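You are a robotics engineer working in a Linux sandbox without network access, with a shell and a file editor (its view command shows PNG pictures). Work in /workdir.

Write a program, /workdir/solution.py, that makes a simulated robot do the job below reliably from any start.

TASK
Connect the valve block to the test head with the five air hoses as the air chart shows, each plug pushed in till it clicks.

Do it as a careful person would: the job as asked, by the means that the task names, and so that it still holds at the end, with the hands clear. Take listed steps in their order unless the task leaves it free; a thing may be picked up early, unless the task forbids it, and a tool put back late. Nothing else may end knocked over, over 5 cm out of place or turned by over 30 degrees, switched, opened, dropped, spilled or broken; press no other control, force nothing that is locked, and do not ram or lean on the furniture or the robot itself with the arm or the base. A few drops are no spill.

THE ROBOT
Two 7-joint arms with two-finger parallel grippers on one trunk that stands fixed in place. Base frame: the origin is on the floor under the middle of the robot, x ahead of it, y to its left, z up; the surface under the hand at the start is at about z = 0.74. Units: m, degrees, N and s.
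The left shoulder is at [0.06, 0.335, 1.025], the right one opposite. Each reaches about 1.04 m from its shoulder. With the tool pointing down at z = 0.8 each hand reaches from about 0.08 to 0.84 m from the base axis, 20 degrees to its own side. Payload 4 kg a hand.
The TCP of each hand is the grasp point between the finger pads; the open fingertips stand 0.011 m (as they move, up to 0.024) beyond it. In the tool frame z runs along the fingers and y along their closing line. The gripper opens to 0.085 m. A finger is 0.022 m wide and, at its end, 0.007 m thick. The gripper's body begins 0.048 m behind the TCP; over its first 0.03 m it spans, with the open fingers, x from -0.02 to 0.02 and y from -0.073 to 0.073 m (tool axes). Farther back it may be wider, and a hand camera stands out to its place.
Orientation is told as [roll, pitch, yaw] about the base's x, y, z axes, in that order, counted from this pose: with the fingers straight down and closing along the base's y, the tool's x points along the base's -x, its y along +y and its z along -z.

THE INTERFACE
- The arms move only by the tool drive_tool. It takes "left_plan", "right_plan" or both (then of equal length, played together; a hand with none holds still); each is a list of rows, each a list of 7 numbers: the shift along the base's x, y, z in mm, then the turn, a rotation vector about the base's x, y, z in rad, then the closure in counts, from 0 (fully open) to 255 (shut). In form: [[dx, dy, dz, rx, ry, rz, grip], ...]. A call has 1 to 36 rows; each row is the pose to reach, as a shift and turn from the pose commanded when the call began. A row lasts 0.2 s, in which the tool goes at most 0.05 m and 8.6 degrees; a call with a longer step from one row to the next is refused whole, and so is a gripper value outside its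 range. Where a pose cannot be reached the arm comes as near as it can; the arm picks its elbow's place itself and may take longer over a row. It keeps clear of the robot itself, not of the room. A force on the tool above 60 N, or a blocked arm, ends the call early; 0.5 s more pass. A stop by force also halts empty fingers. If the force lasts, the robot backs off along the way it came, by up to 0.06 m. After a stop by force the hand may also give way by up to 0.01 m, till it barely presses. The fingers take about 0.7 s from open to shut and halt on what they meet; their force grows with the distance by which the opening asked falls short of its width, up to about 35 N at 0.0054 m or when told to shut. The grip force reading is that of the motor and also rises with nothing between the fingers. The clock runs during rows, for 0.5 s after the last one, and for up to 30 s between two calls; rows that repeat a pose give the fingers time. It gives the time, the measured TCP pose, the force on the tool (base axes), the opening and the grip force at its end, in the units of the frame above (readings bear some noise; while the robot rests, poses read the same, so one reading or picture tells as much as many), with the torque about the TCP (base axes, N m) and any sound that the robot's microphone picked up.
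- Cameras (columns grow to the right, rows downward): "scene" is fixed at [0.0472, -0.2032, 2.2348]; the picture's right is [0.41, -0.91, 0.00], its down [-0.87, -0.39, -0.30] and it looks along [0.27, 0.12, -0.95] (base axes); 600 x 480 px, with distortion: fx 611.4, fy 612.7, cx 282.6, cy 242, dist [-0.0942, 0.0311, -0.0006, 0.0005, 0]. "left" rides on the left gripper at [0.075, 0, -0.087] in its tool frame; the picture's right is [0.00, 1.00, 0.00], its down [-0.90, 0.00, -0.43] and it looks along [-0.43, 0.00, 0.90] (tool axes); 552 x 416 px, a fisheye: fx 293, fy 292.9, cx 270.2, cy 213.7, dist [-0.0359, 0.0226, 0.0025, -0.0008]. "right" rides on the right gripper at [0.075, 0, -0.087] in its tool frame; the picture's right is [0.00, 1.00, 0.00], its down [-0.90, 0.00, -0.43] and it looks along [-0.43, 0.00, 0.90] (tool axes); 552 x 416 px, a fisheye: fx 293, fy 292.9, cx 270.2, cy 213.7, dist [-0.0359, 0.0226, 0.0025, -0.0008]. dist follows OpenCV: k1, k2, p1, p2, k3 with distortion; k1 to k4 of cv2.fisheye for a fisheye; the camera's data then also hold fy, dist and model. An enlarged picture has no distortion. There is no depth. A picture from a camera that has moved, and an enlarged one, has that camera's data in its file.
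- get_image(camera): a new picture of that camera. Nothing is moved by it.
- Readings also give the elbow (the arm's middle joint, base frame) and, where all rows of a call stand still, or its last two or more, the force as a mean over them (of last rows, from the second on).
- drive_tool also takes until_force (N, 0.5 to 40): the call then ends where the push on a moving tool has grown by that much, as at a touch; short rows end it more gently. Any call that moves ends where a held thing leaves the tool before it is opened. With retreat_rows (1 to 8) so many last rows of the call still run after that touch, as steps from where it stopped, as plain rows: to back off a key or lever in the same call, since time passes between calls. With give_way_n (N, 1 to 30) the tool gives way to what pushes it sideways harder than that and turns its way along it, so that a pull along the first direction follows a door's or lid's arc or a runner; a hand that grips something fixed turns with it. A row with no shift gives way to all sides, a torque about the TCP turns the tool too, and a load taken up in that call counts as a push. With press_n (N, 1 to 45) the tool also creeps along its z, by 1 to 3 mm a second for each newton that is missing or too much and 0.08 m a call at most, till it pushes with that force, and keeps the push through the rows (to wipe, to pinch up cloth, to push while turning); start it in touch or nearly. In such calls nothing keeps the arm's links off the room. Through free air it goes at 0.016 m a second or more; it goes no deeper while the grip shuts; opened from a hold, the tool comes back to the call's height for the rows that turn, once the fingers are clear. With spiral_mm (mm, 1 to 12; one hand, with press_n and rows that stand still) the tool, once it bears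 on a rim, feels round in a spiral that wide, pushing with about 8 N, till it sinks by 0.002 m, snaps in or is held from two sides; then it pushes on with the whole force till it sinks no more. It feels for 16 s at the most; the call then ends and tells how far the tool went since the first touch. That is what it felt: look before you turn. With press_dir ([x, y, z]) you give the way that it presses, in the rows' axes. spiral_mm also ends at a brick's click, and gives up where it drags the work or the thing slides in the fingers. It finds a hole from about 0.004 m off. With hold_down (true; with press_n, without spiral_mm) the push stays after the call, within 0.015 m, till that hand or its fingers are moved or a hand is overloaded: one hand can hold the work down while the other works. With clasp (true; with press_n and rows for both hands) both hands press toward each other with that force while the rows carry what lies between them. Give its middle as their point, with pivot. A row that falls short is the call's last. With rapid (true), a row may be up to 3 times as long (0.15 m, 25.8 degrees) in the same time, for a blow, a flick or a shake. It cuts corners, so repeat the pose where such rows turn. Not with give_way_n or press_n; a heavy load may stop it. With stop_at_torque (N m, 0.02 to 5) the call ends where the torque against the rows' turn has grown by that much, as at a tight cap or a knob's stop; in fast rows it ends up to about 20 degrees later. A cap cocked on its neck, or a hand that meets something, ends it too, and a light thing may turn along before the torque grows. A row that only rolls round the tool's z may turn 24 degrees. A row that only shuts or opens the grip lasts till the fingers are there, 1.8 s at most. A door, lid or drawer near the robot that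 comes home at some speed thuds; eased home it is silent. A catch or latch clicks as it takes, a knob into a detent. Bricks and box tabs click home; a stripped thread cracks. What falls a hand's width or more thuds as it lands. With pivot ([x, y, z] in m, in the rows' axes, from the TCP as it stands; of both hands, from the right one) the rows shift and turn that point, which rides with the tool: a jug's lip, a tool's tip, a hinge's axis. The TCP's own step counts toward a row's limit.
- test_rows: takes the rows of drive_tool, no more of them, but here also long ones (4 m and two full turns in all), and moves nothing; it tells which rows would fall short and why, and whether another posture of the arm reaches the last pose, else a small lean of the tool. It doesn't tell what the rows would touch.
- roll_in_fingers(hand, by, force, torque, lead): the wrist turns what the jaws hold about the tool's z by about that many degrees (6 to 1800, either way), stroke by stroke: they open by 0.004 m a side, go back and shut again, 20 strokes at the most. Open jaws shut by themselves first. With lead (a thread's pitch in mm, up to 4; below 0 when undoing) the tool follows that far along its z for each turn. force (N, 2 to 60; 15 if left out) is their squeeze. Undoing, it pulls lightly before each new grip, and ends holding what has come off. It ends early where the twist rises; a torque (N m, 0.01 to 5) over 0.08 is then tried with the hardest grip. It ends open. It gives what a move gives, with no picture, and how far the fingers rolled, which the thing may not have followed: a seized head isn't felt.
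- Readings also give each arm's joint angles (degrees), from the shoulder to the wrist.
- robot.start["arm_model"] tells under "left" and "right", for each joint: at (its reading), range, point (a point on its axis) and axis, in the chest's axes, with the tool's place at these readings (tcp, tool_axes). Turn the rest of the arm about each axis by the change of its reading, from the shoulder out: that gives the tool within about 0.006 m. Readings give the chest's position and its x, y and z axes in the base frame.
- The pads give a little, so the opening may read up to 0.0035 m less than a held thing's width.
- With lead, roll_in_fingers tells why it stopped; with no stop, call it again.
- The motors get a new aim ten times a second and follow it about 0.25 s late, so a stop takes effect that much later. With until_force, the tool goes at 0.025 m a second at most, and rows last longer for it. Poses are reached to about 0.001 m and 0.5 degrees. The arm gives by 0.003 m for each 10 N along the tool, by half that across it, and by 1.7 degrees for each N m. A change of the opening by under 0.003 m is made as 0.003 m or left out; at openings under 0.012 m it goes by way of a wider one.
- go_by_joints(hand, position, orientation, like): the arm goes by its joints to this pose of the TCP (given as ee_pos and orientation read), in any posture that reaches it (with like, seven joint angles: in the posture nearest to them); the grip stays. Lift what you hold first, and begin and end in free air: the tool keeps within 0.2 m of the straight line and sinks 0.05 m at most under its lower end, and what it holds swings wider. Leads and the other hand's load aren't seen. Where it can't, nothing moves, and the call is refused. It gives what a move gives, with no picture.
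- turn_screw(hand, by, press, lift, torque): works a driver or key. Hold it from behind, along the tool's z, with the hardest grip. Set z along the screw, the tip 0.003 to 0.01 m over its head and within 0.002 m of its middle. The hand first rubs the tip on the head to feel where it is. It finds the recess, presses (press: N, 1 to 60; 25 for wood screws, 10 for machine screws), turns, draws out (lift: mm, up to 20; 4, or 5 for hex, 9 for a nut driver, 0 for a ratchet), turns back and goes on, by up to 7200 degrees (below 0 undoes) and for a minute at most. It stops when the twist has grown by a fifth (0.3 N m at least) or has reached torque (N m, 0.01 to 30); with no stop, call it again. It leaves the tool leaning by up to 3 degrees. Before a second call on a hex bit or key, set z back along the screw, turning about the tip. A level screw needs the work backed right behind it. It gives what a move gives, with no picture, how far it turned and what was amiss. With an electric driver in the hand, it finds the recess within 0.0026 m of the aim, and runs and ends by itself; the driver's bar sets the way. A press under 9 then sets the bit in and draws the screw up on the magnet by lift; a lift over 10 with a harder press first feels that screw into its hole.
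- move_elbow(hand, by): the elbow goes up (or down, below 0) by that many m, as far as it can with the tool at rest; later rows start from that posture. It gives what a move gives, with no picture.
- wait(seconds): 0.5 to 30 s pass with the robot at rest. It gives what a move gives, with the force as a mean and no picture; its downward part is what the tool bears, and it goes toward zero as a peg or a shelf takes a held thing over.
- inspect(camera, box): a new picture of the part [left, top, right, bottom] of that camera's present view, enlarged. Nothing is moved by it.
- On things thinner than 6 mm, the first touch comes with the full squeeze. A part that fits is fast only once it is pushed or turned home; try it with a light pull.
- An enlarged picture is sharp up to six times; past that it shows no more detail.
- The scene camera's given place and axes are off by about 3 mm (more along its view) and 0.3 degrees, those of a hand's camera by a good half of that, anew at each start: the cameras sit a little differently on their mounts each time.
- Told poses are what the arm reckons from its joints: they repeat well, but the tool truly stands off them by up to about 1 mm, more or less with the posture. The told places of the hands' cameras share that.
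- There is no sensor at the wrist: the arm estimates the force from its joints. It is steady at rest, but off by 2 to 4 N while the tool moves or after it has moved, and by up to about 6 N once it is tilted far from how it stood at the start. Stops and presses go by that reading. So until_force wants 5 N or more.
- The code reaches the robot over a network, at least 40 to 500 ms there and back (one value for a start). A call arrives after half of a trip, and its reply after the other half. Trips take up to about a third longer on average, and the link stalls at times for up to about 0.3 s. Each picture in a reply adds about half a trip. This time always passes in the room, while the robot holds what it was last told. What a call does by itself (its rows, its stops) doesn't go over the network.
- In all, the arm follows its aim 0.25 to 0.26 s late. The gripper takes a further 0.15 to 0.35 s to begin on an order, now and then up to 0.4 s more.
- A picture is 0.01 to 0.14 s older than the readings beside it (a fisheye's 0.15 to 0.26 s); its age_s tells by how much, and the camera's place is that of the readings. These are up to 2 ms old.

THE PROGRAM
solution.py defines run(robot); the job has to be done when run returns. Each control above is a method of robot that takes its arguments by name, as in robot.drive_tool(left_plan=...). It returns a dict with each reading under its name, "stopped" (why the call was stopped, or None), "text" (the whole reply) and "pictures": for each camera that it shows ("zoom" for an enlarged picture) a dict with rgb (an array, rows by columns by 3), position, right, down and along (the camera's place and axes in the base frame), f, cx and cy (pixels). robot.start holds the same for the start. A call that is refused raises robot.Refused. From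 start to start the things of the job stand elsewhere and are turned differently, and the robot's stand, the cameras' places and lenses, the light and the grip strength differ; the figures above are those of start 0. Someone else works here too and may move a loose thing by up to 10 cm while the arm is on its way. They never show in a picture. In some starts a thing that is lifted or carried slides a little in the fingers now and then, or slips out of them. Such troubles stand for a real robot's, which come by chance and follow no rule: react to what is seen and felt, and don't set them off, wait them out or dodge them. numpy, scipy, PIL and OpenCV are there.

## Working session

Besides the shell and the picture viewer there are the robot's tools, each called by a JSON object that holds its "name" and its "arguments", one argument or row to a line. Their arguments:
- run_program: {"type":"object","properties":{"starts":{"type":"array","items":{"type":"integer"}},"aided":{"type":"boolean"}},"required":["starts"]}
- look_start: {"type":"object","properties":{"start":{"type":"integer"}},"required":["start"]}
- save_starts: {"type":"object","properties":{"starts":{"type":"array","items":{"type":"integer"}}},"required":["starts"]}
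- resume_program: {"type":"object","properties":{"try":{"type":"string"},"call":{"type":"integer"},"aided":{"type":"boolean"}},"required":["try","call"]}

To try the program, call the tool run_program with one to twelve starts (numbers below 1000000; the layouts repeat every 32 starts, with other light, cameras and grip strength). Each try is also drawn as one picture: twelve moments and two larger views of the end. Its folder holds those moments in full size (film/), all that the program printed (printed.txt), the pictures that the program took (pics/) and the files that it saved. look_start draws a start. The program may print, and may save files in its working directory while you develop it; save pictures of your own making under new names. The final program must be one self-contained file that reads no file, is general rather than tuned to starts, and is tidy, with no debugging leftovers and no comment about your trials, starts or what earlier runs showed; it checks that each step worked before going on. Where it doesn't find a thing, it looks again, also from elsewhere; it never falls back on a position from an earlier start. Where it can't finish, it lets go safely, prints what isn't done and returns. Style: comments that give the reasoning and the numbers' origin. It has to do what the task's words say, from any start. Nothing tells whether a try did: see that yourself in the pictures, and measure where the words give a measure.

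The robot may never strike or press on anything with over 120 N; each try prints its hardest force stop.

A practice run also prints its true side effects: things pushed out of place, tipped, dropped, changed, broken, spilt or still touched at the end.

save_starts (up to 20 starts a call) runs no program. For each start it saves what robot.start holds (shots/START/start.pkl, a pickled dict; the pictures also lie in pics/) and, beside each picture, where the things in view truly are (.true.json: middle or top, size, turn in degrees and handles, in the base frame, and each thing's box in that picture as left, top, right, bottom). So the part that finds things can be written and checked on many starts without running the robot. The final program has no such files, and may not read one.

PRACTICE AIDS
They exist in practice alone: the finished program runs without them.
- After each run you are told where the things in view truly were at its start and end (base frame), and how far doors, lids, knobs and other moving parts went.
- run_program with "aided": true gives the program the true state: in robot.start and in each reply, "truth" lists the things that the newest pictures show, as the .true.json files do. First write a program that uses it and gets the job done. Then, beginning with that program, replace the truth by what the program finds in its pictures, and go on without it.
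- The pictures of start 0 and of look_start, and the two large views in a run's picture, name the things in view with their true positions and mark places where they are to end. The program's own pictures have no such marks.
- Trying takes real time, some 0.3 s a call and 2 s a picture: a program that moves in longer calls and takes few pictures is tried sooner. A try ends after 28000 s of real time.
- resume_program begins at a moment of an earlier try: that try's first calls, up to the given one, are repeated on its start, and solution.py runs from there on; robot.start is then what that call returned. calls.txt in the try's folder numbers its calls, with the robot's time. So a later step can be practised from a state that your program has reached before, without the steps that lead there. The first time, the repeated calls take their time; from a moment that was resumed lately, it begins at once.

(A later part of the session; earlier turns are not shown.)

```bash
cd /workdir && cat src/60_job.py
```

```text
# ======================================================================== the job

class Job:
    # A posture from which each wrist has its full outward turn, with the elbows up and out.
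    POSTURE = {"left": [5, 20, -32, 80, 10, 82, 143], "right": [-35, 26, -68, 85, 24, 85, 147]}
    TRAVEL = 0.15               # TCP above the bench: the fingertips clear the valves by 18 mm
    CARRY = 0.11                # with a plug: they clear the seated ones by 26 mm
    MOST_PITCH = np.radians(11)     # leaning further over a port, the gripper would touch the fixture
    CLEAR = 0.2                 # a held plug's fit scores 0.3 to 0.5 where its tip shows, else below 0.15
    MAX_ROUNDS = 60

    def __init__(self, robot):
        self.arms = Arms(robot)
        self.rows, self.middle, self.chart = None, None, None
        self.floor = {hand: BENCH_Z for hand in HANDS}  # as each arm reckons it
        self.seated = set()                             # (hand, port) of the plugs that have clicked
        self.checked = False                            # whether all ten were then seen to be home
        self.carried = {}                               # hand: the poses it went through with a plug
        self.attempts, self.pressed = Counter(), Counter()
        self.tried = defaultdict(list)                  # colour: where its hose was gripped to be moved
        self.shifts = 0                                 # since the last hose was connected
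        self.tugged = False                             # whether a pull has stopped a carry since then
        self.blind = 0                                  # surveys in a row that showed no loose hose
        self.reached_for = set()                        # hoses that were tried in vain as they lie among loops

    # ---- finding the fixtures and reading the chart ----

    def unwind(self):
        """Brings an arm that has wound itself up back into the known posture, well above the work."""
        arms = self.arms
        # The last joint only follows the tool's yaw.
        wound = [hand for hand in HANDS
                 if abs(np.subtract(arms.reading[hand + "_joint angles"], self.POSTURE[hand])[:6]).max() > 70]
        homes = {hand: [0.42, SIDE[hand] * 0.24 - 0.06, 1.14] for hand in HANDS}
        for hand in wound:
            note("unwind", hand, arms.reading[hand + "_joint angles"])
            # It may run into a joint's end on the way, less so with the wrist in the middle of its turn.
            for yaw in (0.0, np.pi / 2):
                with suppress(Setback):
                    arms.move({side: [Pose(home, SIDE[side] * yaw)] for side, home in homes.items()})
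                if arms.pose(hand).position[2] > BENCH_Z + 0.28:
                    break
            else:
                raise Setback(f"the {hand} arm can't rise clear of the work")
            arms.call("go_by_joints", hand=hand, position=homes[hand], orientation=[0, 0, 0], like=self.POSTURE[hand])
        return bool(wound)

    def calibrate(self):
        """Measures where each hand's camera truly sits, and its colour cast."""
        arms = self.arms
        for hand in HANDS:
            view = arms.view(hand, arms.robot.start["pictures"][hand])
            tint = np.median(view.rgb[60:200, 150:400], (0, 1))     # mostly bench, above the fingers
            arms.balance[hand] = tint / tint.mean()
            mount = measure_mount(view)
            for x in (0.3, 0.38, 0.46):                             # with something else behind the fingers
                if mount is None:
                    arms.move({side: [Pose([x, SIDE[side] * 0.3, 1.05])] for side in HANDS})
                    mount = measure_mount(arms.look(hand))
            if mount is not None:                                   # else the told place has to do
                arms.mount[hand] = mount

    def find_fixtures(self):
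        """Rough places of the two rows of ports; each hand serves the one on its side."""
        found = []
        for x, spread, pitch in ((0.44, 0.17, -15), (0.5, 0.25, -20), (0.36, 0.12, -25), (0.56, 0.33, -10)):
            self.arms.move({hand: [Pose([x, SIDE[hand] * spread - 0.06, 1.1], 0, np.radians(pitch))] for hand in HANDS})
            found += [f for hand in HANDS for f in find_rows(self.arms.look(hand)) if f[0] > 0.15]
            rows = [row for _, row in sorted(found, key=lambda f: -f[0])]
            others = [row for row in rows if abs(row.middle[1] - rows[0].middle[1]) > 5 * PORT_PITCH]
            if others:
                return dict(zip(HANDS, sorted([rows[0], others[0]], key=lambda row: -row.middle[1])))
        raise Setback("the valve block and the test head were not both found")

    def measure_ports(self, rough):
        """Each hand measures its row from close by, so that its arm's own errors cancel.

        Returns the lettering at the ports. The tool leans back to keep the fingers out of the way.
        """
        arms = self.arms
        views, rows = {hand: [] for hand in HANDS}, {}
        for back, aside, up, pitch in ((0.05, 0, 0.098, -35), (0.03, 0, 0.083, -10), (0.07, 0.02, 0.09, -30),
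                                       (0.04, -0.02, 0.1, -20)):
            arms.move({hand: [Pose(row.middle - back * row.inward + aside * row.leftward + up * UP, row.yaw,
                                   np.radians(pitch))] for hand, row in rough.items()})
            for hand, row in rough.items():
                if rows.get(hand) is None:
                    views[hand].append(arms.look_at(hand, row.middle + 0.009 * row.inward + 0.012 * UP, (140, 60)))
                    rows[hand] = fit_row(row, views[hand])
            if None not in rows.values():
                break
        else:
            raise Setback("the ports could not be measured")
        for hand, row in rows.items():
            face = views[hand][0].sample((row.ports[:4] + row.ports[1:])[None] / 2 + COUPLER_LENGTH * row.inward)
            is_blue = np.median(face[..., 2] / face[..., 0]) > 1.35
            row.boxes = TEST_HEAD if is_blue else VALVE_BLOCK
        self.rows = rows
        self.middle = np.mean([row.middle for row in rows.values()], 0)
        self.floor = {hand: row.middle[2] - PORT_HEIGHT for hand, row in rows.items()}
        return {hand: port_labels(rows[hand], views[hand][0]) for hand in HANDS}

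    def find_chart(self, labels):
        """Looks for the chart behind the fixtures, from several places if need be."""
        arms = self.arms
        self.go_to_survey()
        for hand, aside, up in (("left", 0.26, 0.36), ("left", 0.16, 0.42), ("left", 0.38, 0.36),
                                ("right", -0.2, 0.38), ("left", 0.26, 0.46), ("right", -0.36, 0.38)):
            place = [self.middle[0] - 0.07, self.middle[1] + aside, self.floor[hand] + up]
            arms.move({hand: [Pose(place, 0, np.radians(-40))]})
            bars = find_bars(arms.look(hand))
            if bars is not None:
                low, high = np.vstack(bars).min(0), np.vstack(bars).max(0)
                # The labels stand out by half a bar's length on each side.
                self.chart = read_chart(arms.enlarge(hand, (low + high) / 2, 1.1 * (high - low).max()), labels)
                if self.chart:
                    return
        raise Setback("the air chart could not be read")

    # ---- surveying ----

    def height(self, hand, above):
        return self.floor[hand] + above

    def rise(self, hands=HANDS):
        """Takes these hands straight up to where they can travel."""
        poses = {hand: self.arms.pose(hand) for hand in hands}
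        low = {hand: [pose.at_height(self.height(hand, self.TRAVEL))] for hand, pose in poses.items()
               if pose.position[2] < self.height(hand, self.TRAVEL - 0.005)}
        if low:
            self.arms.move(low)

    def go_to_survey(self, shift=(0.0, 0.0)):
        """From here the two cameras see the bench from its front edge to the ports."""
        self.rise()
        self.arms.grip = {hand: OPEN for hand in HANDS}
        paths = {hand: [Pose([self.middle[0] - 0.15 + shift[0], self.middle[1] + SIDE[hand] * (0.23 + shift[1]),
                              self.height(hand, 0.3)])] for hand in HANDS}
        self.arms.move(paths)
        if self.unwind():
            self.arms.move(paths)

    def survey(self):
        """The present Layout; where a plug doesn't show, more pictures are taken from elsewhere."""
        views = []
        for shift in ((0.0, 0.0), (0.07, -0.12), (-0.05, 0.14)):
            self.go_to_survey(shift)
            views += [self.arms.look(hand) for hand in HANDS]
            bench = BenchMap(views, self.rows, self.middle[2] - PORT_HEIGHT, self.seated, self.connected())
            layout = Layout(bench, self.rows, self.chart, self.seated)
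            if not layout.unseen and all(None not in plugs.values() for plugs in layout.plugs.values()):
                break
        return layout

    # ---- gripping ----

    def grip_pose(self, hand, point, yaw, opening):
        """The pose that grips what lies at this point, with the fingertips just off the bench."""
        foot = point * [1, 1, 0] + self.height(hand, 0.0) * UP
        lean = least_lean(hand, foot, yaw) or 0.0
        # A hose is so thin that the fingertips must all but touch the bench.
        gap = max(0.0015 if opening == GRIP_OPENING else 0.0002, (opening / 2 + FINGER_THICKNESS) * abs(lean))
        axis = Pose(foot + SLEEVE_RADIUS * UP, self.arms.wrist_yaw(hand, yaw), 0.0, lean)
        return axis.backed(FINGERTIP + gap - SLEEVE_RADIUS)

    def approach(self, poses):
        """Takes the working hands to these poses from above, and an idle one out of their way."""
        paths = {}
        for hand in HANDS:
            idle = Pose([self.middle[0] - 0.17, self.middle[1] + SIDE[hand] * 0.45, self.height(hand, 0.3)])
            goal = poses.get(hand, idle)
            paths[hand] = [goal.at_height(max(goal.position[2], self.height(hand, self.TRAVEL + 0.05))), goal]
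        self.arms.move(paths)

    def look_at_plugs(self, colour, plugs):
        """Measures each plug from where the hand will come, so that its height doesn't matter.

        Returns the plugs, and the ways in for those that have connected hoses above them.
        """
        poses = {}
        for hand, plug in plugs.items():
            pose = self.grip_pose(hand, plug.point, plug.yaw, GRIP_OPENING).backed(0.125).moved(MOUNT[0] * plug.axis)
            bulk = placed(GRIPPER, -FINGERTIP * UP, plug.yaw)
            while fixture_gap(self.rows, self.seated, pose.position + bulk).min() < 0.012:
                pose = pose.backed(0.02)
            poses[hand] = pose
        self.approach(poses)
        found, ways = {}, {}
        for hand, plug in plugs.items():
            guess = Plug([*plug.point[:2], self.height(hand, SLEEVE_RADIUS)], plug.yaw)
            view = self.arms.look_at(hand, guess.at(0.027), 60)
            found[hand] = fit_lying_plug([view], colour, guess)
            way = way_in(view, found[hand], self.connected(), self.rows, self.seated)
            note("lying", colour, hand, 1000 * (found[hand].point - guess.point), found[hand].score, None if way is None else 1000 * way)
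            if way is not None:
                ways[hand] = way
            if found[hand].score < (0.3 if hand in ways else 0.6):
                raise Setback(f"the {colour} plug no longer lies where it was seen")
        return found, ways

    def take(self, colour, poses, opening, ways=None):
        """Lowers the hands into these poses and shuts them. Returns the poses they grip in."""
        arms, on_plug, ways = self.arms, opening == GRIP_OPENING, ways or {}
        arms.grip.update({hand: SHUT if hand in ways else counts(opening) for hand in poses})
        paths, in_a_heap = {}, []
        for hand, pose in poses.items():
            entry = pose.moved(ways.get(hand, 0.0))
            above = entry.backed(self.height(hand, self.TRAVEL) - pose.position[2])
            paths[hand] = [above.at_height(max(arms.pose(hand).position[2], above.position[2])), above,
                           entry.backed(0.06 if hand in ways else 0.025)]
        arms.move(paths, step=0.025)
        for hand, pose in poses.items():
            if hand in ways:
                # Just above the plug the fingers are below the hanging hoses, and push those aside.
                below = pose.backed(0.017)
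                arms.move({hand: [below.moved(ways[hand]), below]}, step=0.005, until_force=10)
                arms.set_grip({hand: counts(opening)})
            try:
                arms.move({hand: [pose]}, step=0.005, until_force=10)
            except Setback:
                # Fingers that stand on one or two other hoses still reach what lies on top of those.
                short = arms.pose(hand).position[2] - pose.position[2]
                if short > 0.015:
                    raise
                if short > 0.002:
                    in_a_heap.append(hand)
                    arms.move({hand: [arms.pose(hand).moved(0.001 * UP)]})
        arms.set_grip({hand: SHUT for hand in poses})
        low, high = (0.0135, 0.0172) if on_plug else (0.0015, 0.008)
        for hand in poses:
            if not low < arms.width(hand) < high:
                raise Setback(f"the {hand} fingers shut on {1000 * arms.width(hand):.1f} mm")
        for hand in in_a_heap:
            if not on_plug and held_colour(arms.look_at(hand, arms.pose(hand).position - 0.015 * UP, 75)) != colour:
                raise Setback(f"the {hand} fingers shut on another hose than the {colour} one")
        return {hand: arms.pose(hand) for hand in poses}

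    def let_go(self, hands):
        """Opens just enough to clear a sleeve and not the neighbours, and rises."""
        self.arms.set_grip({hand: counts(GRIP_OPENING) for hand in hands})
        for hand in hands:
            self.carried.pop(hand, None)
        self.rise(hands)

    def carry(self, paths):
        """Moves what is held, gently enough to stop before a caught hose unlatches a plug (11 N)."""
        try:
            self.arms.move(paths, step=0.02, until_force=8)
        except Setback as trouble:
            self.tugged |= "force" in str(trouble)
            for hand, path in paths.items():
                now = self.arms.pose(hand).position
                self.carried[hand] += path[:int(np.argmin([np.linalg.norm(p.position - now) for p in path]))]
            raise
        for hand, path in paths.items():
            self.carried[hand] += path

    def free_hands(self):
        """After a setback: lays down what is held, back along the way it came, and rises."""
        held = {hand: path[::-1] for hand, path in self.carried.items() if self.arms.width(hand) > 0.0015}
        try:
            if len(held) < 2:
                self.let_go([hand for hand in HANDS if hand not in held])
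            if held:
                legs = max(len(path) for path in held.values())
                self.arms.move({hand: path[:1] * (legs - len(path)) + path for hand, path in held.items()},
                               step=0.02, until_force=12)
        finally:
            if held:
                self.let_go(list(held))

    # ---- moving a plug aside, and connecting a hose ----

    def shift(self, shift):
        """Moves a hose a little, lifted over its neighbours, so that the plugs can be gripped cleanly."""
        grip, hand = shift.grip, shift.grip.hand
        self.shifts += 1
        self.reached_for.discard(shift.colour)
        self.tried[shift.colour].append(flat(grip.point))
        pose = self.grip_pose(hand, grip.point, grip.yaw, grip.opening)
        self.approach({hand: pose.backed(0.125)})
        start = self.take(shift.colour, {hand: pose}, grip.opening)[hand]
        goal = Pose(start.position + shift.move, *(start.angles + [shift.turn, 0, 0]))
        # It is laid down from a hose's thickness up, in case another one lies there.
        self.carried[hand] = [start.moved(0.004 * UP)]
        self.carry({hand: [start.moved(shift.lift * UP), goal.moved(shift.lift * UP)]})
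        del self.carried[hand]
        self.arms.move({hand: [goal.moved(0.005 * UP)]}, until_force=8)
        self.let_go([hand])

    def connect(self, colour, plugs, height, slack):
        """Picks up the hose's loose plugs, one in each hand, and plugs them in."""
        plugs, ways = self.look_at_plugs(colour, plugs)
        starts = self.take(colour, {hand: self.grip_pose(hand, plug.point, plug.yaw, GRIP_OPENING)
                                    for hand, plug in plugs.items()}, GRIP_OPENING, ways)
        self.reached_for.discard(colour)
        ports = {hand: self.port(colour, hand) for hand in HANDS}
        paths, holds = {}, {}
        for hand, start in starts.items():
            row = self.rows[hand]
            holds[hand] = Plug([0, 0, max(self.height(hand, SLEEVE_RADIUS) - start.position[2], -0.019)], 0.0)
            ready = Pose(ports[hand] - 0.075 * row.inward, row.yaw).at_height(self.height(hand, self.CARRY))
            if hand == "right":                         # it waits its turn clear of the left hand
                ready.position[1] = min(ready.position[1], ports["left"][1] - 0.185)
            # To keep the hose off the bench, its plugs come together only as fast as a level arc needs.
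            lifted = start.moved(height * UP - slack * heading(start.angles[0]))
            bends = [Pose(lifted.toward(ready, way).position, *lifted.toward(ready, turn).angles)
                     for way, turn in ((0.04, 0.3), (0.2, 0.6), (0.5, 0.9))]
            for pose in bends:
                pose.position[0] = min(pose.position[0], ready.position[0] - 0.02)
            self.carried[hand] = [start.moved(0.004 * UP)]
            paths[hand] = [lifted, bends[0], *(pose.at_height(ready.position[2]) for pose in bends[1:]), ready]
        self.plug_in(colour, paths, holds)

    def plug_in(self, colour, paths, holds):
        """Carries the held plugs along these paths and inserts one after the other."""
        arms = self.arms
        while holds:
            hand = next(iter(holds))
            try:
                rest = {side: paths[side][len(self.carried[side]) - 1:] for side in holds}
                if rest[hand]:
                    self.carry(rest)
                self.insert(colour, hand, holds[hand])
            except Setback as trouble:
                # If one plug is lost once the hose is bent, the other still goes in:
                # laid down, it could spring over the bench's edge.
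                kept = [side for side in holds if arms.width(side) > 0.012]
                if len(holds) < 2 or len(kept) != 1 or len(self.carried[kept[0]]) < 3:
                    raise
                print("Going on with one plug:", trouble)
                hand, = holds.keys() - kept
            del holds[hand]
            self.let_go([hand])
            for side in holds:
                # Should the second plug have to be laid down again, it is now on a tether.
                for pose in self.carried[side]:
                    pose.position[1] = np.clip(pose.position[1], *np.add(self.port(colour, hand)[1], [-0.42, 0.42]))
                arms.move({hand: [arms.pose(hand).moved([-0.02, 0.08 * SIDE[hand], 0.03])]})

    def port(self, colour, hand):
        return self.rows[hand].ports[self.chart[colour][hand]]

    def insert(self, colour, hand, hold):
        """Pushes the held plug home. 'hold' is its place from the TCP with the tool upright at yaw 0."""
        arms, row, port = self.arms, self.rows[hand], self.port(colour, hand)

        def stand_off(above):
            # The push will tip the tool forward by 1.7 degrees; the hose's weight tips the plug back.
            pitch = min(hold.pitch - np.radians(0.7), self.MOST_PITCH)
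            tip = Pose(port - 0.015 * row.inward + above * UP, row.yaw, pitch)
            return tip.moved(-tip.rotation.apply(hold.at(0.0)))

        # A plug latches at about 20 N and begins to slide in the fingers at about 30.
        for force in (25, 28, 30):
            for _ in range(2):
                # From here the camera sees the steel nipple against the brass coupler.
                pose = stand_off(0.024)
                above = pose.at_height(max(arms.pose(hand).position[2], pose.position[2]))
                arms.move({hand: [above, pose]}, step=0.025)
                hold = self.measure_hold(colour, hand, hold)
                if hold.score > self.CLEAR:
                    break
            # Rocking makes up for 8 degrees; 9 mm further back the fingers would meet the coupler first.
            askew = hold.pitch > self.MOST_PITCH + np.radians(8) or hold.point[0] < -0.008
            # A plug that doesn't show clearly most likely hangs far askew; every third attempt goes by feel.
            if askew or (hold.score <= self.CLEAR and self.attempts[colour] % 3):
                raise Setback(f"the {colour} plug has shifted too far in the {hand} hand")
            arms.move({hand: [stand_off(0.0)]}, step=0.015)
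            if self.push_home(colour, hand, hold, force):
                return
            arms.move({hand: [arms.pose(hand).moved(-0.025 * row.inward)]}, step=0.01)
        raise Setback(f"the {colour} plug didn't click in")

    def push_home(self, colour, hand, hold, force):
        """Feels for the bore and pushes until the latch clicks; tells whether it did."""
        arms, row, port = self.arms, self.rows[hand], self.port(colour, hand)
        clicks = arms.clicks

        def tip():
            pose = arms.pose(hand)
            return pose.position + pose.rotation.apply(hold.at(0.0))

        def press(turn, shares, **options):
            rows = [[0, 0, 0, *np.radians(share * turn).tolist(), SHUT] for share in shares]
            arms.call("drive_tool", **{hand + "_plan": rows}, press_n=force, press_dir=row.inward.tolist(),
                      pivot=(tip() - 0.004 * row.inward - arms.pose(hand).position).tolist(), **options)
            note("press", colour, hand, 1000 * row.local(tip() - port + row.middle), np.degrees(arms.pose(hand).angles), arms.clicks - clicks, str(arms.reading["stopped"])[-60:-50], true_hold(colour, arms.pose(hand)))

        press(np.zeros(3), [0, 0, 0], spiral_mm=6)
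        # A nipple that is cocked by over 2 degrees jams half way in; rocking it under the push frees it.
        for pitch, yaw in ((-3, 0), (-3, 0), (6, 0), (3, 0), (-4, 3), (0, -6)):
            if arms.clicks > clicks or not 0.003 < (tip() - port) @ row.inward < 0.018 or arms.width(hand) < 0.012:
                break
            press(pitch * row.leftward + yaw * UP, [0, 0, 0, 1 / 3, 2 / 3, 1, 1, 1])
        arms.relax(hand)
        if arms.clicks > clicks:
            self.seated.add((hand, self.chart[colour][hand]))
            self.carried.pop(hand, None)
        return arms.clicks > clicks

    def measure_hold(self, colour, hand, hold):
        """How the plug now lies in the fingers: its hose tilts it, and it may have slid."""
        pose = self.arms.pose(hand)
        if self.arms.width(hand) < 0.012:
            raise Setback(f"the {colour} plug slipped out of the {hand} hand")
        guess = Plug(pose.position + pose.rotation.apply(hold.point), pose.angles[0], hold.pitch - pose.angles[1])
        plug = fit_held_plug(self.arms.look_at(hand, guess.at(0.025), 75), colour, guess)
        note("hold", colour, hand, 1000 * pose.rotation.inv().apply(plug.at(0.023) - pose.position), np.degrees(plug.pitch + pose.angles[1]), plug.score, true_hold(colour, pose))
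        # The pads keep it centred and straight from side to side. Its tilt counts only if the tip was seen.
        return Plug(pose.rotation.inv().apply(plug.point - pose.position) * [1, 0, 1], 0.0,
                    plug.pitch + pose.angles[1] if plug.score > self.CLEAR else hold.pitch, plug.score)

    # ---- checking ----

    def check_seats(self):
        """Looks at all ten plugs, since a tug on a hose can unlatch one without a sound.

        One that stands out is pushed home again; one that has gone counts as loose.
        """
        arms = self.arms
        unsure, found = [(colour, hand) for colour in COLOURS for hand in HANDS], {}
        for back, aside in ((0.01, 0.0), (0.03, 0.04), (0.03, -0.04)):
            arms.grip = {hand: OPEN for hand in HANDS}
            self.approach({hand: Pose(row.middle - back * row.inward + aside * row.leftward, row.yaw)
                           .at_height(self.height(hand, self.TRAVEL)) for hand, row in self.rows.items()})
            for colour, hand in list(unsure):
                row = self.rows[hand]
                home = Plug(self.port(colour, hand) - (GRIP_AT - NIPPLE_END) * row.inward, row.yaw)
                plug = fit_seated_plug(arms.look_at(hand, home.at(0.03), 50), colour, home)
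                note("seat", colour, hand, 1000 * (plug.point - home.point), plug.score)
                if plug.score > 0.5:
                    unsure.remove((colour, hand))
                    # A white sleeve's front edge doesn't show against the steel; it reads 0.5 mm short.
                    found[colour, hand] = plug, (plug.point - home.point) @ row.inward + 0.0005 * (colour == "white")
            if not unsure:
                break
        # The plugs of a row share most of their error; one by one they scatter by 0.2 mm.
        proud = []
        for (colour, hand), (plug, depth) in found.items():
            usual = np.median([other for (_, side), (_, other) in found.items() if side == hand])
            if depth < max(usual - 0.0008, -0.002) - 0.0005 * self.pressed[colour, hand]:
                proud.append((colour, hand, plug))
        self.seated -= {(hand, self.chart[colour][hand]) for colour, hand in unsure}
        self.checked = not unsure and not proud
        for colour, hand, plug in proud:
            hold = Plug([0, 0, -0.0175], 0.0)
            pose = Pose(plug.point - hold.point, self.rows[hand].yaw)
            self.approach({hand: pose.at_height(self.height(hand, self.TRAVEL))})
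            self.take(colour, {hand: pose}, GRIP_OPENING)
            self.push_home(colour, hand, hold, 28)
            self.pressed[colour, hand] += 1
            self.let_go([hand])

    # ---- the whole ----

    def missing(self):
        return [(colour, hand) for colour, ports in self.chart.items() for hand in HANDS
                if (hand, ports[hand]) not in self.seated]

    def connected(self):
        return [colour for colour in COLOURS if colour not in dict(self.missing())]

    def work_round(self):
        """Surveys the bench, then connects a hose or first moves one out of harm's way."""
        layout = self.survey()
        self.blind = 0 if layout.hoses else self.blind + 1
        if self.blind:
            raise Setback(f"no {layout.unseen[0]} hose is to be seen")
        # A plug that has got among the loops goes first, before more of them are laid over it.
        caught = [colour for colour in layout.loose if colour not in self.reached_for
                  and layout.can_take(colour, among_loops=True) and not layout.can_take(colour)]
        if caught:
            colour, shift = caught[0], None
            self.reached_for.add(colour)
        else:
            colour = layout.next_hose(self.attempts)
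            # While no hose can be taken the moves grow bolder; while one can, each must promise more.
            shift = layout.best_shift(self.tried, 1.0 if colour else 0.8 ** self.shifts)
        note("round", colour, caught, layout.troubles(layout.costs).min(), shift, layout=layout, shift=shift)
        if shift and (colour is None or shift.gain > 0.2 + 0.06 * self.shifts):
            self.shift(shift)
        elif colour:
            self.attempts[colour] += 1
            self.connect(colour, layout.plugs[colour], *layout.lift(colour, self.tugged))
            self.shifts, self.tugged = 0, False
        else:
            self.reached_for.clear()
            raise Setback("none of the loose hoses can be gripped")

    def do(self):
        """Works in rounds; each begins with free hands and a fresh look."""
        tidy = True
        for _ in range(self.MAX_ROUNDS):
            try:
                if not tidy:
                    self.free_hands()
                    tidy = True
                self.rise()
                self.unwind()
                if not self.chart:
                    self.calibrate()
                    self.find_chart(self.measure_ports(self.find_fixtures()))
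                elif self.missing() and self.blind < 3:
                    self.work_round()
                elif not self.missing() and not self.checked:
                    self.check_seats()
                else:
                    break
            except (Setback, ValueError, cv2.error) as trouble:     # the last two: a picture that no fit can use
                print("Trying again:", trouble)
                tidy = False
        try:
            if not tidy:
                self.free_hands()
            if self.rows:
                self.go_to_survey()
        except Setback as trouble:
            print("The hands could not be drawn clear:", trouble)


def run(robot):
    job = Job(robot)
    job.do()
    if job.checked:
        print("All five hoses are connected as the chart shows.")
    elif not job.chart:
        print("Not done: the ports and the chart could not be made out; no hose is connected.")
    elif job.missing():
        print("Not done:", ", ".join(f"the {colour} hose's {hand} plug" for colour, hand in job.missing()))
    else:
        print("Not done: all plugs clicked, but not all were then seen to be home.")
```

```bash
cd /workdir && cat src/00_doc.py src/10_core.py src/50_arms.py
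```

```text
"""Connects the valve block to the test head with five air hoses, as the air chart shows.

The hand cameras measure the two rows of ports and read the chart. Then, round by round, the bench
is surveyed and one hose is picked up by its two plugs, one in each hand, and each plug is pushed
in until it clicks. A plug that can't be gripped where it lies is first moved aside. Last, all ten
plugs are looked at to see that they are still home. Lengths are in m and in the base frame.
"""
from collections import Counter, defaultdict, namedtuple
from contextlib import suppress
from itertools import permutations

import cv2
import numpy as np
from scipy import ndimage, optimize, sparse
from scipy.sparse import csgraph
from scipy.spatial.transform import Rotation

HANDS = ("left", "right")
SIDE = {"left": 1.0, "right": -1.0}
UP = np.array([0.0, 0.0, 1.0])

# ---- The robot (m), from its description unless said otherwise ----
BENCH_Z = 0.74                                  # first guess; the ports' height refines it
TOOL_DOWN = np.diag([-1.0, 1.0, -1.0])          # tool axes at orientation [0, 0, 0]
MOUNT = np.array([0.075, 0.0, -0.087])          # hand camera in the tool frame
FINGERTIP = 0.0237                              # beyond the TCP when nearly shut
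OPEN, SHUT = 0, 255
SHOULDER = np.array([0.06, 0.335, 1.025])       # the left one
WRIST = 0.31                                    # behind the TCP
NEAREST = 0.242                                 # the folded elbow keeps the wrist 0.234 from the shoulder
# The grey side strip of an open finger pad, measured in the hand cameras' pictures:
# its plane (tool x), the y of its middle, its width and the z of its rear end.
STRIP_X, STRIP_Y, STRIP_WIDTH, STRIP_REAR = 0.011, 0.04676, 0.0052, -0.026

# ---- The parts (m), measured in close pictures ----
PORT_PITCH = 0.036
PORT_HEIGHT = 0.052                             # bore above the bench
COUPLER_LENGTH, COUPLER_RADIUS = 0.018, 0.011
# Along a plug from its tip: steel nipple, steel hex, coloured sleeve, its taper.
NIPPLE_END, HEX_END, SLEEVE_END, PLUG_END = 0.0128, 0.020, 0.040, 0.0464
NIPPLE_RADIUS, SLEEVE_RADIUS, TAPER_RADIUS, HOSE_RADIUS = 0.0036, 0.0078, 0.0047, 0.003
CHAMFER = 0.0011                                # of the nipple's tip
HOSE_LENGTH = 0.527                             # between the plugs
# The pads (22 mm wide) grip the sleeve alone: on the hex's corners a plug swivels and jams.
GRIP_AT = 0.0335
# Hue of each hose (degrees) once the bench's own colour is divided out; white has none.
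HUES = {"red": 0.0, "yellow": 44.0, "green": 123.0, "blue": 219.0}
COLOURS = (*HUES, "white")
# Boxes round each fixture: inward from, inward to, half width, height (from the middle port).
VALVE_BLOCK = [(COUPLER_LENGTH, 0.074, 0.098, 0.108), (COUPLER_LENGTH - 0.004, 0.06, 0.116, 0.008)]
TEST_HEAD = [(COUPLER_LENGTH, 0.042, 0.098, 0.095), (COUPLER_LENGTH - 0.004, 0.05, 0.116, 0.008),
             (0.05, 0.235, 0.128, 0.02), (0.055, 0.235, 0.118, 0.1), (0.06, 0.235, 0.06, 0.225)]


def unit(v):
    return v / (np.linalg.norm(v, axis=-1, keepdims=True) + 1e-12)


def heading(yaw, pitch=0.0):
    """Unit vector at this yaw and this rise above the level (rad)."""
    return np.array([np.cos(yaw) * np.cos(pitch), np.sin(yaw) * np.cos(pitch), np.sin(pitch)])


def ramp(value, low, high):
    return np.clip((value - low) / (high - low), 0.0, 1.0)


def peak_at(values, places):
    """Place of the highest value, refined by a parabola through its neighbours."""
    i = int(np.argmax(values[1:-1])) + 1
    a, b, c = values[i - 1:i + 2]
    return places[i] + np.clip(0.5 * (a - c) / (a - 2 * b + c - 1e-12), -1, 1) * (places[1] - places[0])


def counts(opening):
    """Gripper value for an opening: 85 mm over 255 counts, linear within 0.3 mm."""
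    return int(round(255 * (1 - opening / 0.085)))


# ======================================================================== cameras

class View:
    """A hand camera's picture with its geometry and the pose of the tool that took it."""

    # Camera axes (right, down, along) in the tool frame: it leans by 25.48 degrees.
    LEAN = np.radians(25.48)
    IN_TOOL = np.array([[0, 1, 0], [-np.cos(LEAN), 0, -np.sin(LEAN)], [-np.sin(LEAN), 0, np.cos(LEAN)]])

    def __init__(self, picture, offset=np.zeros(3), mount=MOUNT, balance=np.ones(3)):
        self.rgb = np.asarray(picture["rgb"], np.float32)
        self.mount = mount                              # the camera's place in the tool frame
        self.balance = balance                          # the grey bench's tint in this camera
        u, _, vt = np.linalg.svd(np.array([picture[k] for k in ("right", "down", "along")], float))
        self.axes = u @ vt
        self.tool_axes = self.axes.T @ self.IN_TOOL
        self.tcp = np.asarray(picture["position"], float) - self.tool_axes @ MOUNT - offset
        self.position = self.tcp + self.tool_axes @ mount
        self.focal = np.array([picture["f"], picture.get("fy", picture["f"])])
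        self.centre = np.array([picture["cx"], picture["cy"]])
        self.fisheye = np.asarray(picture["dist"]) if picture.get("model") == "fisheye" else None

    def _bend(self, angle):
        return np.polyval(np.r_[self.fisheye[::-1], 1.0], angle * angle)

    def project(self, points):
        c = (np.asarray(points) - self.position) @ self.axes.T
        if self.fisheye is None:
            return c[..., :2] / np.maximum(c[..., 2:], 1e-6) * self.focal + self.centre
        radius = np.hypot(c[..., 0], c[..., 1]) + 1e-12
        angle = np.arctan2(radius, c[..., 2])
        return c[..., :2] * (angle * self._bend(angle) / radius)[..., None] * self.focal + self.centre

    def rays(self, pixels):
        """Unit rays (base frame) through pixels of an enlarged picture."""
        flat = (np.asarray(pixels, float) - self.centre) / self.focal
        return unit(np.concatenate([flat, np.ones_like(flat[..., :1])], -1)) @ self.axes

    def sample(self, points, image=None):
        """The picture (or an image derived from it) at a 2-d array of points; 0 outside."""
        pixels = self.project(points).astype(np.float32)
        return cv2.remap(self.rgb if image is None else image, pixels[..., 0], pixels[..., 1], cv2.INTER_LINEAR)

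    def from_tool(self, points):
        return np.asarray(points) @ self.tool_axes.T + self.tcp


def measure_mount(view):
    """The camera's true place in the tool frame, from a picture of the open fingers; None if unclear.

    The picture is laid on the plane of the pads' grey side strips. A camera that sits
    nearer to that plane than told shows them further apart; the other two errors shift them.
    """
    ys, zs = np.arange(0.029, 0.060, 0.0001), np.arange(-0.036, -0.004, 0.0001)
    # Across a finger: its black inner face, the grey strip, its black back.
    across = np.arange(-0.009, 0.0046, 0.0001)
    pattern = ndimage.gaussian_filter1d((abs(across) < STRIP_WIDTH / 2).astype(np.float32), 4)
    middles, rears = [], []
    for side in (-1, 1):
        z, y = np.meshgrid(zs, side * ys, indexing="ij")
        grey = view.sample(view.from_tool(np.stack([np.full_like(y, STRIP_X), y, z], -1))).mean(2)
        match = cv2.matchTemplate(np.log(grey[zs > -0.019].mean(0) + 5)[None], pattern[None], cv2.TM_CCOEFF_NORMED)[0]
        if match.max() < 0.8:
            return None
        middle = peak_at(match, ys - across[0])
        along = ndimage.gaussian_filter1d(grey[:, abs(ys - middle) < 0.0017].mean(1), 4, order=1)
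        middles.append(side * middle)
        rears.append(peak_at(along[zs < -0.018], zs))
    scale = (middles[1] - middles[0]) / (2 * STRIP_Y)
    mount = [STRIP_X, 0, STRIP_REAR] - ([STRIP_X, np.mean(middles), np.mean(rears)] - view.mount) / scale
    plausible = abs(rears[0] - rears[1]) < 0.002 and np.linalg.norm(mount - MOUNT) < 0.009
    return mount if plausible else None


# ======================================================================== motion

class Pose:
    """A tool pose: TCP, yaw (rad, not wrapped), then pitch and roll in the yawed frame."""

    def __init__(self, position, yaw=0.0, pitch=0.0, roll=0.0):
        self.position = np.array(position, float)
        self.angles = np.array([yaw, pitch, roll], float)

    @property
    def rotation(self):
        return Rotation.from_euler("ZYX", self.angles)

    @property
    def axes(self):
        return self.rotation.as_matrix() @ TOOL_DOWN

    def moved(self, shift):
        return Pose(self.position + shift, *self.angles)

    def at_height(self, z):
        return self.moved((z - self.position[2]) * UP)

    def backed(self, distance):
        """Drawn back along the fingers."""
        return self.moved(self.rotation.apply(distance * UP))

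    def toward(self, other, share):
        return Pose(self.position + share * (other.position - self.position),
                    *(self.angles + share * (other.angles - self.angles)))


class Setback(Exception):
    """A step didn't work out; the hands are freed and the bench is surveyed anew."""


class Arms:
    """Moves the hands by absolute poses and keeps the latest readings."""

    MAX_ROWS = 36

    def __init__(self, robot):
        self.robot = robot
        self.reading = robot.start
        self.grip = {hand: OPEN for hand in HANDS}
        self.clicks = 0
        self.offset, self.mount, self.balance = {}, {}, {}
        for hand in HANDS:
            picture = robot.start["pictures"][hand]
            # Camera places and TCP readings differ by a small fixed shift; work in the TCP's frame.
            self.offset[hand] = View(picture).tcp - self.pose(hand).position
            self.mount[hand], self.balance[hand] = MOUNT, np.ones(3)

    def pose(self, hand):
        rotation = Rotation.from_euler("xyz", self.reading[hand + "_orientation"], degrees=True)
        yaw, pitch, roll = rotation.as_euler("ZYX")
        return Pose(self.reading[hand + "_ee_pos"], self.wrist_yaw(hand, yaw), pitch, roll)

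    @staticmethod
    def wrist_yaw(hand, yaw):
        """The yaw as this wrist gets there: it turns 300 degrees outward, but only 30 inward."""
        return SIDE[hand] * ((SIDE[hand] * yaw + np.pi / 4) % (2 * np.pi) - np.pi / 4)

    def width(self, hand):
        return self.reading[hand + "_width"]

    def ask(self, control, **arguments):
        try:
            reply = getattr(self.robot, control)(**arguments)
        except self.robot.Refused as refusal:
            raise Setback(f"{control} was refused: {refusal}") from refusal
        self.clicks += str(reply.get("heard")).count("snap")
        return reply

    def call(self, control, **arguments):
        self.reading = self.ask(control, **arguments)
        return self.reading

    def rows(self, hand, poses):
        """drive_tool rows for these poses, counted from where the tool is now."""
        now = self.pose(hand)
        return [[*map(float, 1000 * (p.position - now.position)),
                 *map(float, (p.rotation * now.rotation.inv()).as_rotvec()), self.grip[hand]] for p in poses]

    def move(self, paths, step=0.04, **options):
        """Takes each hand through its waypoints (as many for each); raises if it doesn't get there."""
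        tracks = {hand: [self.pose(hand)] for hand in paths}
        for leg in zip(*paths.values()):
            starts = [tracks[hand][-1] for hand in paths]
            count = 1 + int(max(max(np.linalg.norm(b.position - a.position) / step,
                                    np.linalg.norm(b.angles - a.angles) / np.radians(7.5))
                                for a, b in zip(starts, leg)))
            for hand, a, b in zip(paths, starts, leg):
                tracks[hand] += [a.toward(b, k / count) for k in range(1, count + 1)]
        # The last pose is repeated so that readings and pictures show the arm at rest.
        tracks = {hand: track[1:] + track[-1:] for hand, track in tracks.items()}
        total = len(next(iter(tracks.values())))
        self.keep_apart([tracks.get(hand, [self.pose(hand)] * total) for hand in HANDS])
        # A row's turn is a rotation vector, so a call must stay well under half a turn.
        first = 0
        while first < total:
            last = first + 1
            while last < min(total, first + self.MAX_ROWS) and all(
                    abs(track[last].angles[0] - track[first].angles[0]) < 2.5 for track in tracks.values()):
                last += 1
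            plans = {hand + "_plan": self.rows(hand, track[first:last]) for hand, track in tracks.items()}
            if self.call("drive_tool", **plans, **options)["stopped"]:
                raise Setback(self.reading["stopped"])
            first = last
        for hand, track in tracks.items():
            now, goal = self.pose(hand), track[-1]
            if (np.linalg.norm(now.position - goal.position) > 0.008
                    or (now.rotation * goal.rotation.inv()).magnitude() > np.radians(4)):
                raise Setback(f"the {hand} hand fell short of {goal.position.round(3)}")

    def keep_apart(self, tracks):
        """The robot doesn't keep its two grippers off each other, so refuse what brings them together."""
        def gap(poses):
            left, right = (p.position + p.rotation.apply(GRIPPER - FINGERTIP * UP) for p in poses)
            return np.linalg.norm(left[:, None] - right, axis=-1).min()

        allowed = min(0.04, gap([self.pose(hand) for hand in HANDS]) - 0.002)
        if any(gap(poses) < allowed for poses in zip(*tracks)):
            raise Setback("the hands would meet")

    def relax(self, hand):
        """Gives way until the hand no longer presses, so that it stands where it is told to."""
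        for _ in range(4):
            force = np.array(self.reading[hand + "_force"])
            if np.linalg.norm(force) < 6:               # readings are off by up to 4 N
                break
            # Pressing level, the arm stands off its aim by about half a millimetre per newton.
            self.call("drive_tool", **{hand + "_plan": [[*(0.5 * force).tolist(), 0, 0, 0, self.grip[hand]]] * 2})

    def set_grip(self, values):
        self.grip.update(values)
        self.call("drive_tool", **{hand + "_plan": [[0, 0, 0, 0, 0, 0, value]] * 2 for hand, value in values.items()})

    def view(self, hand, picture):
        return View(picture, self.offset[hand], self.mount[hand], self.balance[hand])

    def look(self, hand):
        return self.view(hand, self.ask("get_image", camera=hand)["pictures"][hand])

    def enlarge(self, hand, middle, half):
        """An enlarged picture round that pixel, 'half' pixels to each side if the frame allows."""
        height, width = self.robot.start["pictures"][hand]["rgb"].shape[:2]
        half = np.minimum(half, [width / 2, height / 2])
        middle = np.clip(middle, half, [width, height] - half)
        box = [int(v) for v in (*(middle - half), *(middle + half))]
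        return self.view(hand, self.ask("inspect", camera=hand, box=box)["pictures"]["zoom"])

    def look_at(self, hand, point, half):
        pose = self.pose(hand)
        right, down, along = View.IN_TOOL @ pose.axes.T
        expected = dict(self.robot.start["pictures"][hand], right=right, down=down, along=along,
                        position=pose.position + pose.axes @ MOUNT + self.offset[hand])
        return self.enlarge(hand, self.view(hand, expected).project(point), half)
```

```bash
cd /workdir && grep -h "^press\| press " runs/04[1-4]*/notes.txt runs/04[1-4]*/*/notes.txt 2>/dev/null | head -30; ls runs | tail -20
```

```text
[31] press white left [14.3 -0.9 -1.2] [-0.3  1.5  0.1] 1 d from two [ 10.3  -0.2 -17.4] tilt 1 yaw 90.0
[38] press white right [15.1  0.1 -0.7] [ 0.1  1.4 -0.2] 1 d from two [ 11.9   0.3 -16.9] tilt 0 yaw 90.0
[70] press yellow left [13.9 -0.8 -1.2] [-0.4  0.2 -0.2] 1 d from two [ 10.4  -0.3 -16.8] tilt 0 yaw 90.0
[77] press yellow right [14.9  0.2  0.1] [-0.1  0.8 -0.4] 1 d from two [ 11.5   0.2 -16.5] tilt -0 yaw 90.0
[98] press green left [13.9 -1.  -1.3] [-0.4  0.7  0.2] 1 d from two [ 10.7  -0.1 -17.6] tilt -0 yaw 90.0
[105] press green right [15.1 -0.  -1. ] [ 0.1  0.6 -0. ] 1 d from two [ 11.4   0.5 -16. ] tilt -0 yaw 90.0
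[122] press red left [14.3 -0.9 -1.1] [-0.3  1.6  0.1] 1 d from two [ 10.6  -0.2 -17.9] tilt 1 yaw 90.0
[129] press red right [15.2  0.2 -0.7] [0.2 0.7 0.1] 1 d from two [ 13.2   0.3 -16.2] tilt -0 yaw 90.0
[146] press blue left [13.9 -0.9 -1.3] [-0.6  0.8  0.1] 1 d from two [ 10.7  -0.3 -17. ] tilt -0 yaw 90.0
[153] press blue right [15.4 -0.1 -0.6] [0.1 1.  0. ] 1 d from two [ 11.3   0.6 -16.5] tilt 0 yaw 90.0
[62] press green left [14.5 -0.3 -1.2] [-0.6  0.9  0.3] 1 d from two [ 10.   -1.2 -17.2] tilt -0 yaw 91.0
[69] press green right [14.3 -0.1 -0.5] [ 0.7  3.1 -0.1] 1 d from two [ 10.7   0.2 -17.9] tilt 2 yaw 89.0
[86] press white left [13.6 -0.3 -0.7] [-0.2  4.9  0.1] 1 d from two [ 10.7  -1.  -17. ] tilt 5 yaw 90.0
[93] press white right [13.7 -0.  -0.3] [0.3 1.4 0. ] 1 d from two [ 10.9  -0.1 -17.8] tilt 0 yaw 90.0
[112] press yellow left [13.8 -0.5 -1. ] [-0.1  1.1  0.1] 1 d from two [ 11.   -0.8 -17.3] tilt 1 yaw 90.0
[119] press yellow right [13.4  0.1 -0.4] [ 0.3  0.6 -0.2] 1 d from two [ 10.4  -0.2 -17.5] tilt 1 yaw 90.0
[138] press red left [14.1 -0.6 -1. ] [-0.4  9.2  0. ] 1 d from two [ 11.   -0.8 -15.8] tilt 8 yaw 90.0
[145] press red right [14.5  0.3 -0.8] [ 0.6  0.8 -0. ] 1 d from two [ 10.4  -0.2 -17.9] tilt -0 yaw 90.0
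[162] press blue left [14.4 -0.3 -1.4] [-0.1  1.1  0.3] 1 d from two [ 11.1  -1.  -17.4] tilt 1 yaw 90.0
[169] press blue right [14.1 -0.   0. ] [0.5 6.6 0. ] 1 d from two [ 10.2   0.  -16.4] tilt 7 yaw 90.0
[51] press yellow left [14.5 -0.2 -1.2] [0.1 1.  0.4] 1 d from two [ 10.8   0.2 -17. ] tilt 1 yaw 90.0
[58] press yellow right [14.6 -0.2 -0.2] [ 0.1  0.7 -0.4] 1 d from two [ 10.8  -0.2 -16.6] tilt 1 yaw 90.0
[75] press white left [13.8 -0.1 -1.1] [-0.2  1.8  0.3] 1 d from two [ 10.7  -0.1 -17.7] tilt 1 yaw 90.0
[82] press white right [14.4  0.1 -0.7] [ 0.3  0.6 -0.2] 1 d from two [ 10.5  -0.4 -16.6] tilt -0 yaw 90.0
[99] press blue left [13.5 -0.  -0.4] [-0.1  2.9  0.4] 1 d from two [ 11.3  -0.1 -15.7] tilt 3 yaw -90.0
[106] press blue right [13.8 -0.2  0.4] [ 0.3  3.1 -0.1] 1 d from two [ 12.1  -0.1 -15.2] tilt 3 yaw -90.0
[151] press green left [13.8 -0.2 -1.1] [-0.3  1.4  0.2] 1 d from two [ 10.8  -0.  -16.7] tilt 1 yaw 90.0
[158] press green right [14.8 -0.1 -0.8] [ 0.4  0.6 -0.2] 1 d from two [ 11.5  -0.2 -16.3] tilt 1 yaw 90.0
[175] press red left [15.1 -0.3 -0.7] [-0.4  0.7  0.5] 1 d from two [ 10.5   0.  -16.9] tilt 1 yaw 90.0
[182] press red right [14.4 -0.2 -0.5] [0.5 2.  0.2] 1 d from two [ 11.8  -0.1 -16.2] tilt 2 yaw 90.0
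036_start98
037_start100
038_start100
039_start100
040_start100
041_start105
041_start106
041_start107
041_start108
041_start109
041_start110
041_start111
041_start112
042_start113
042_start114
042_start115
042_start139
042_start99
043_start115
044_start113
```

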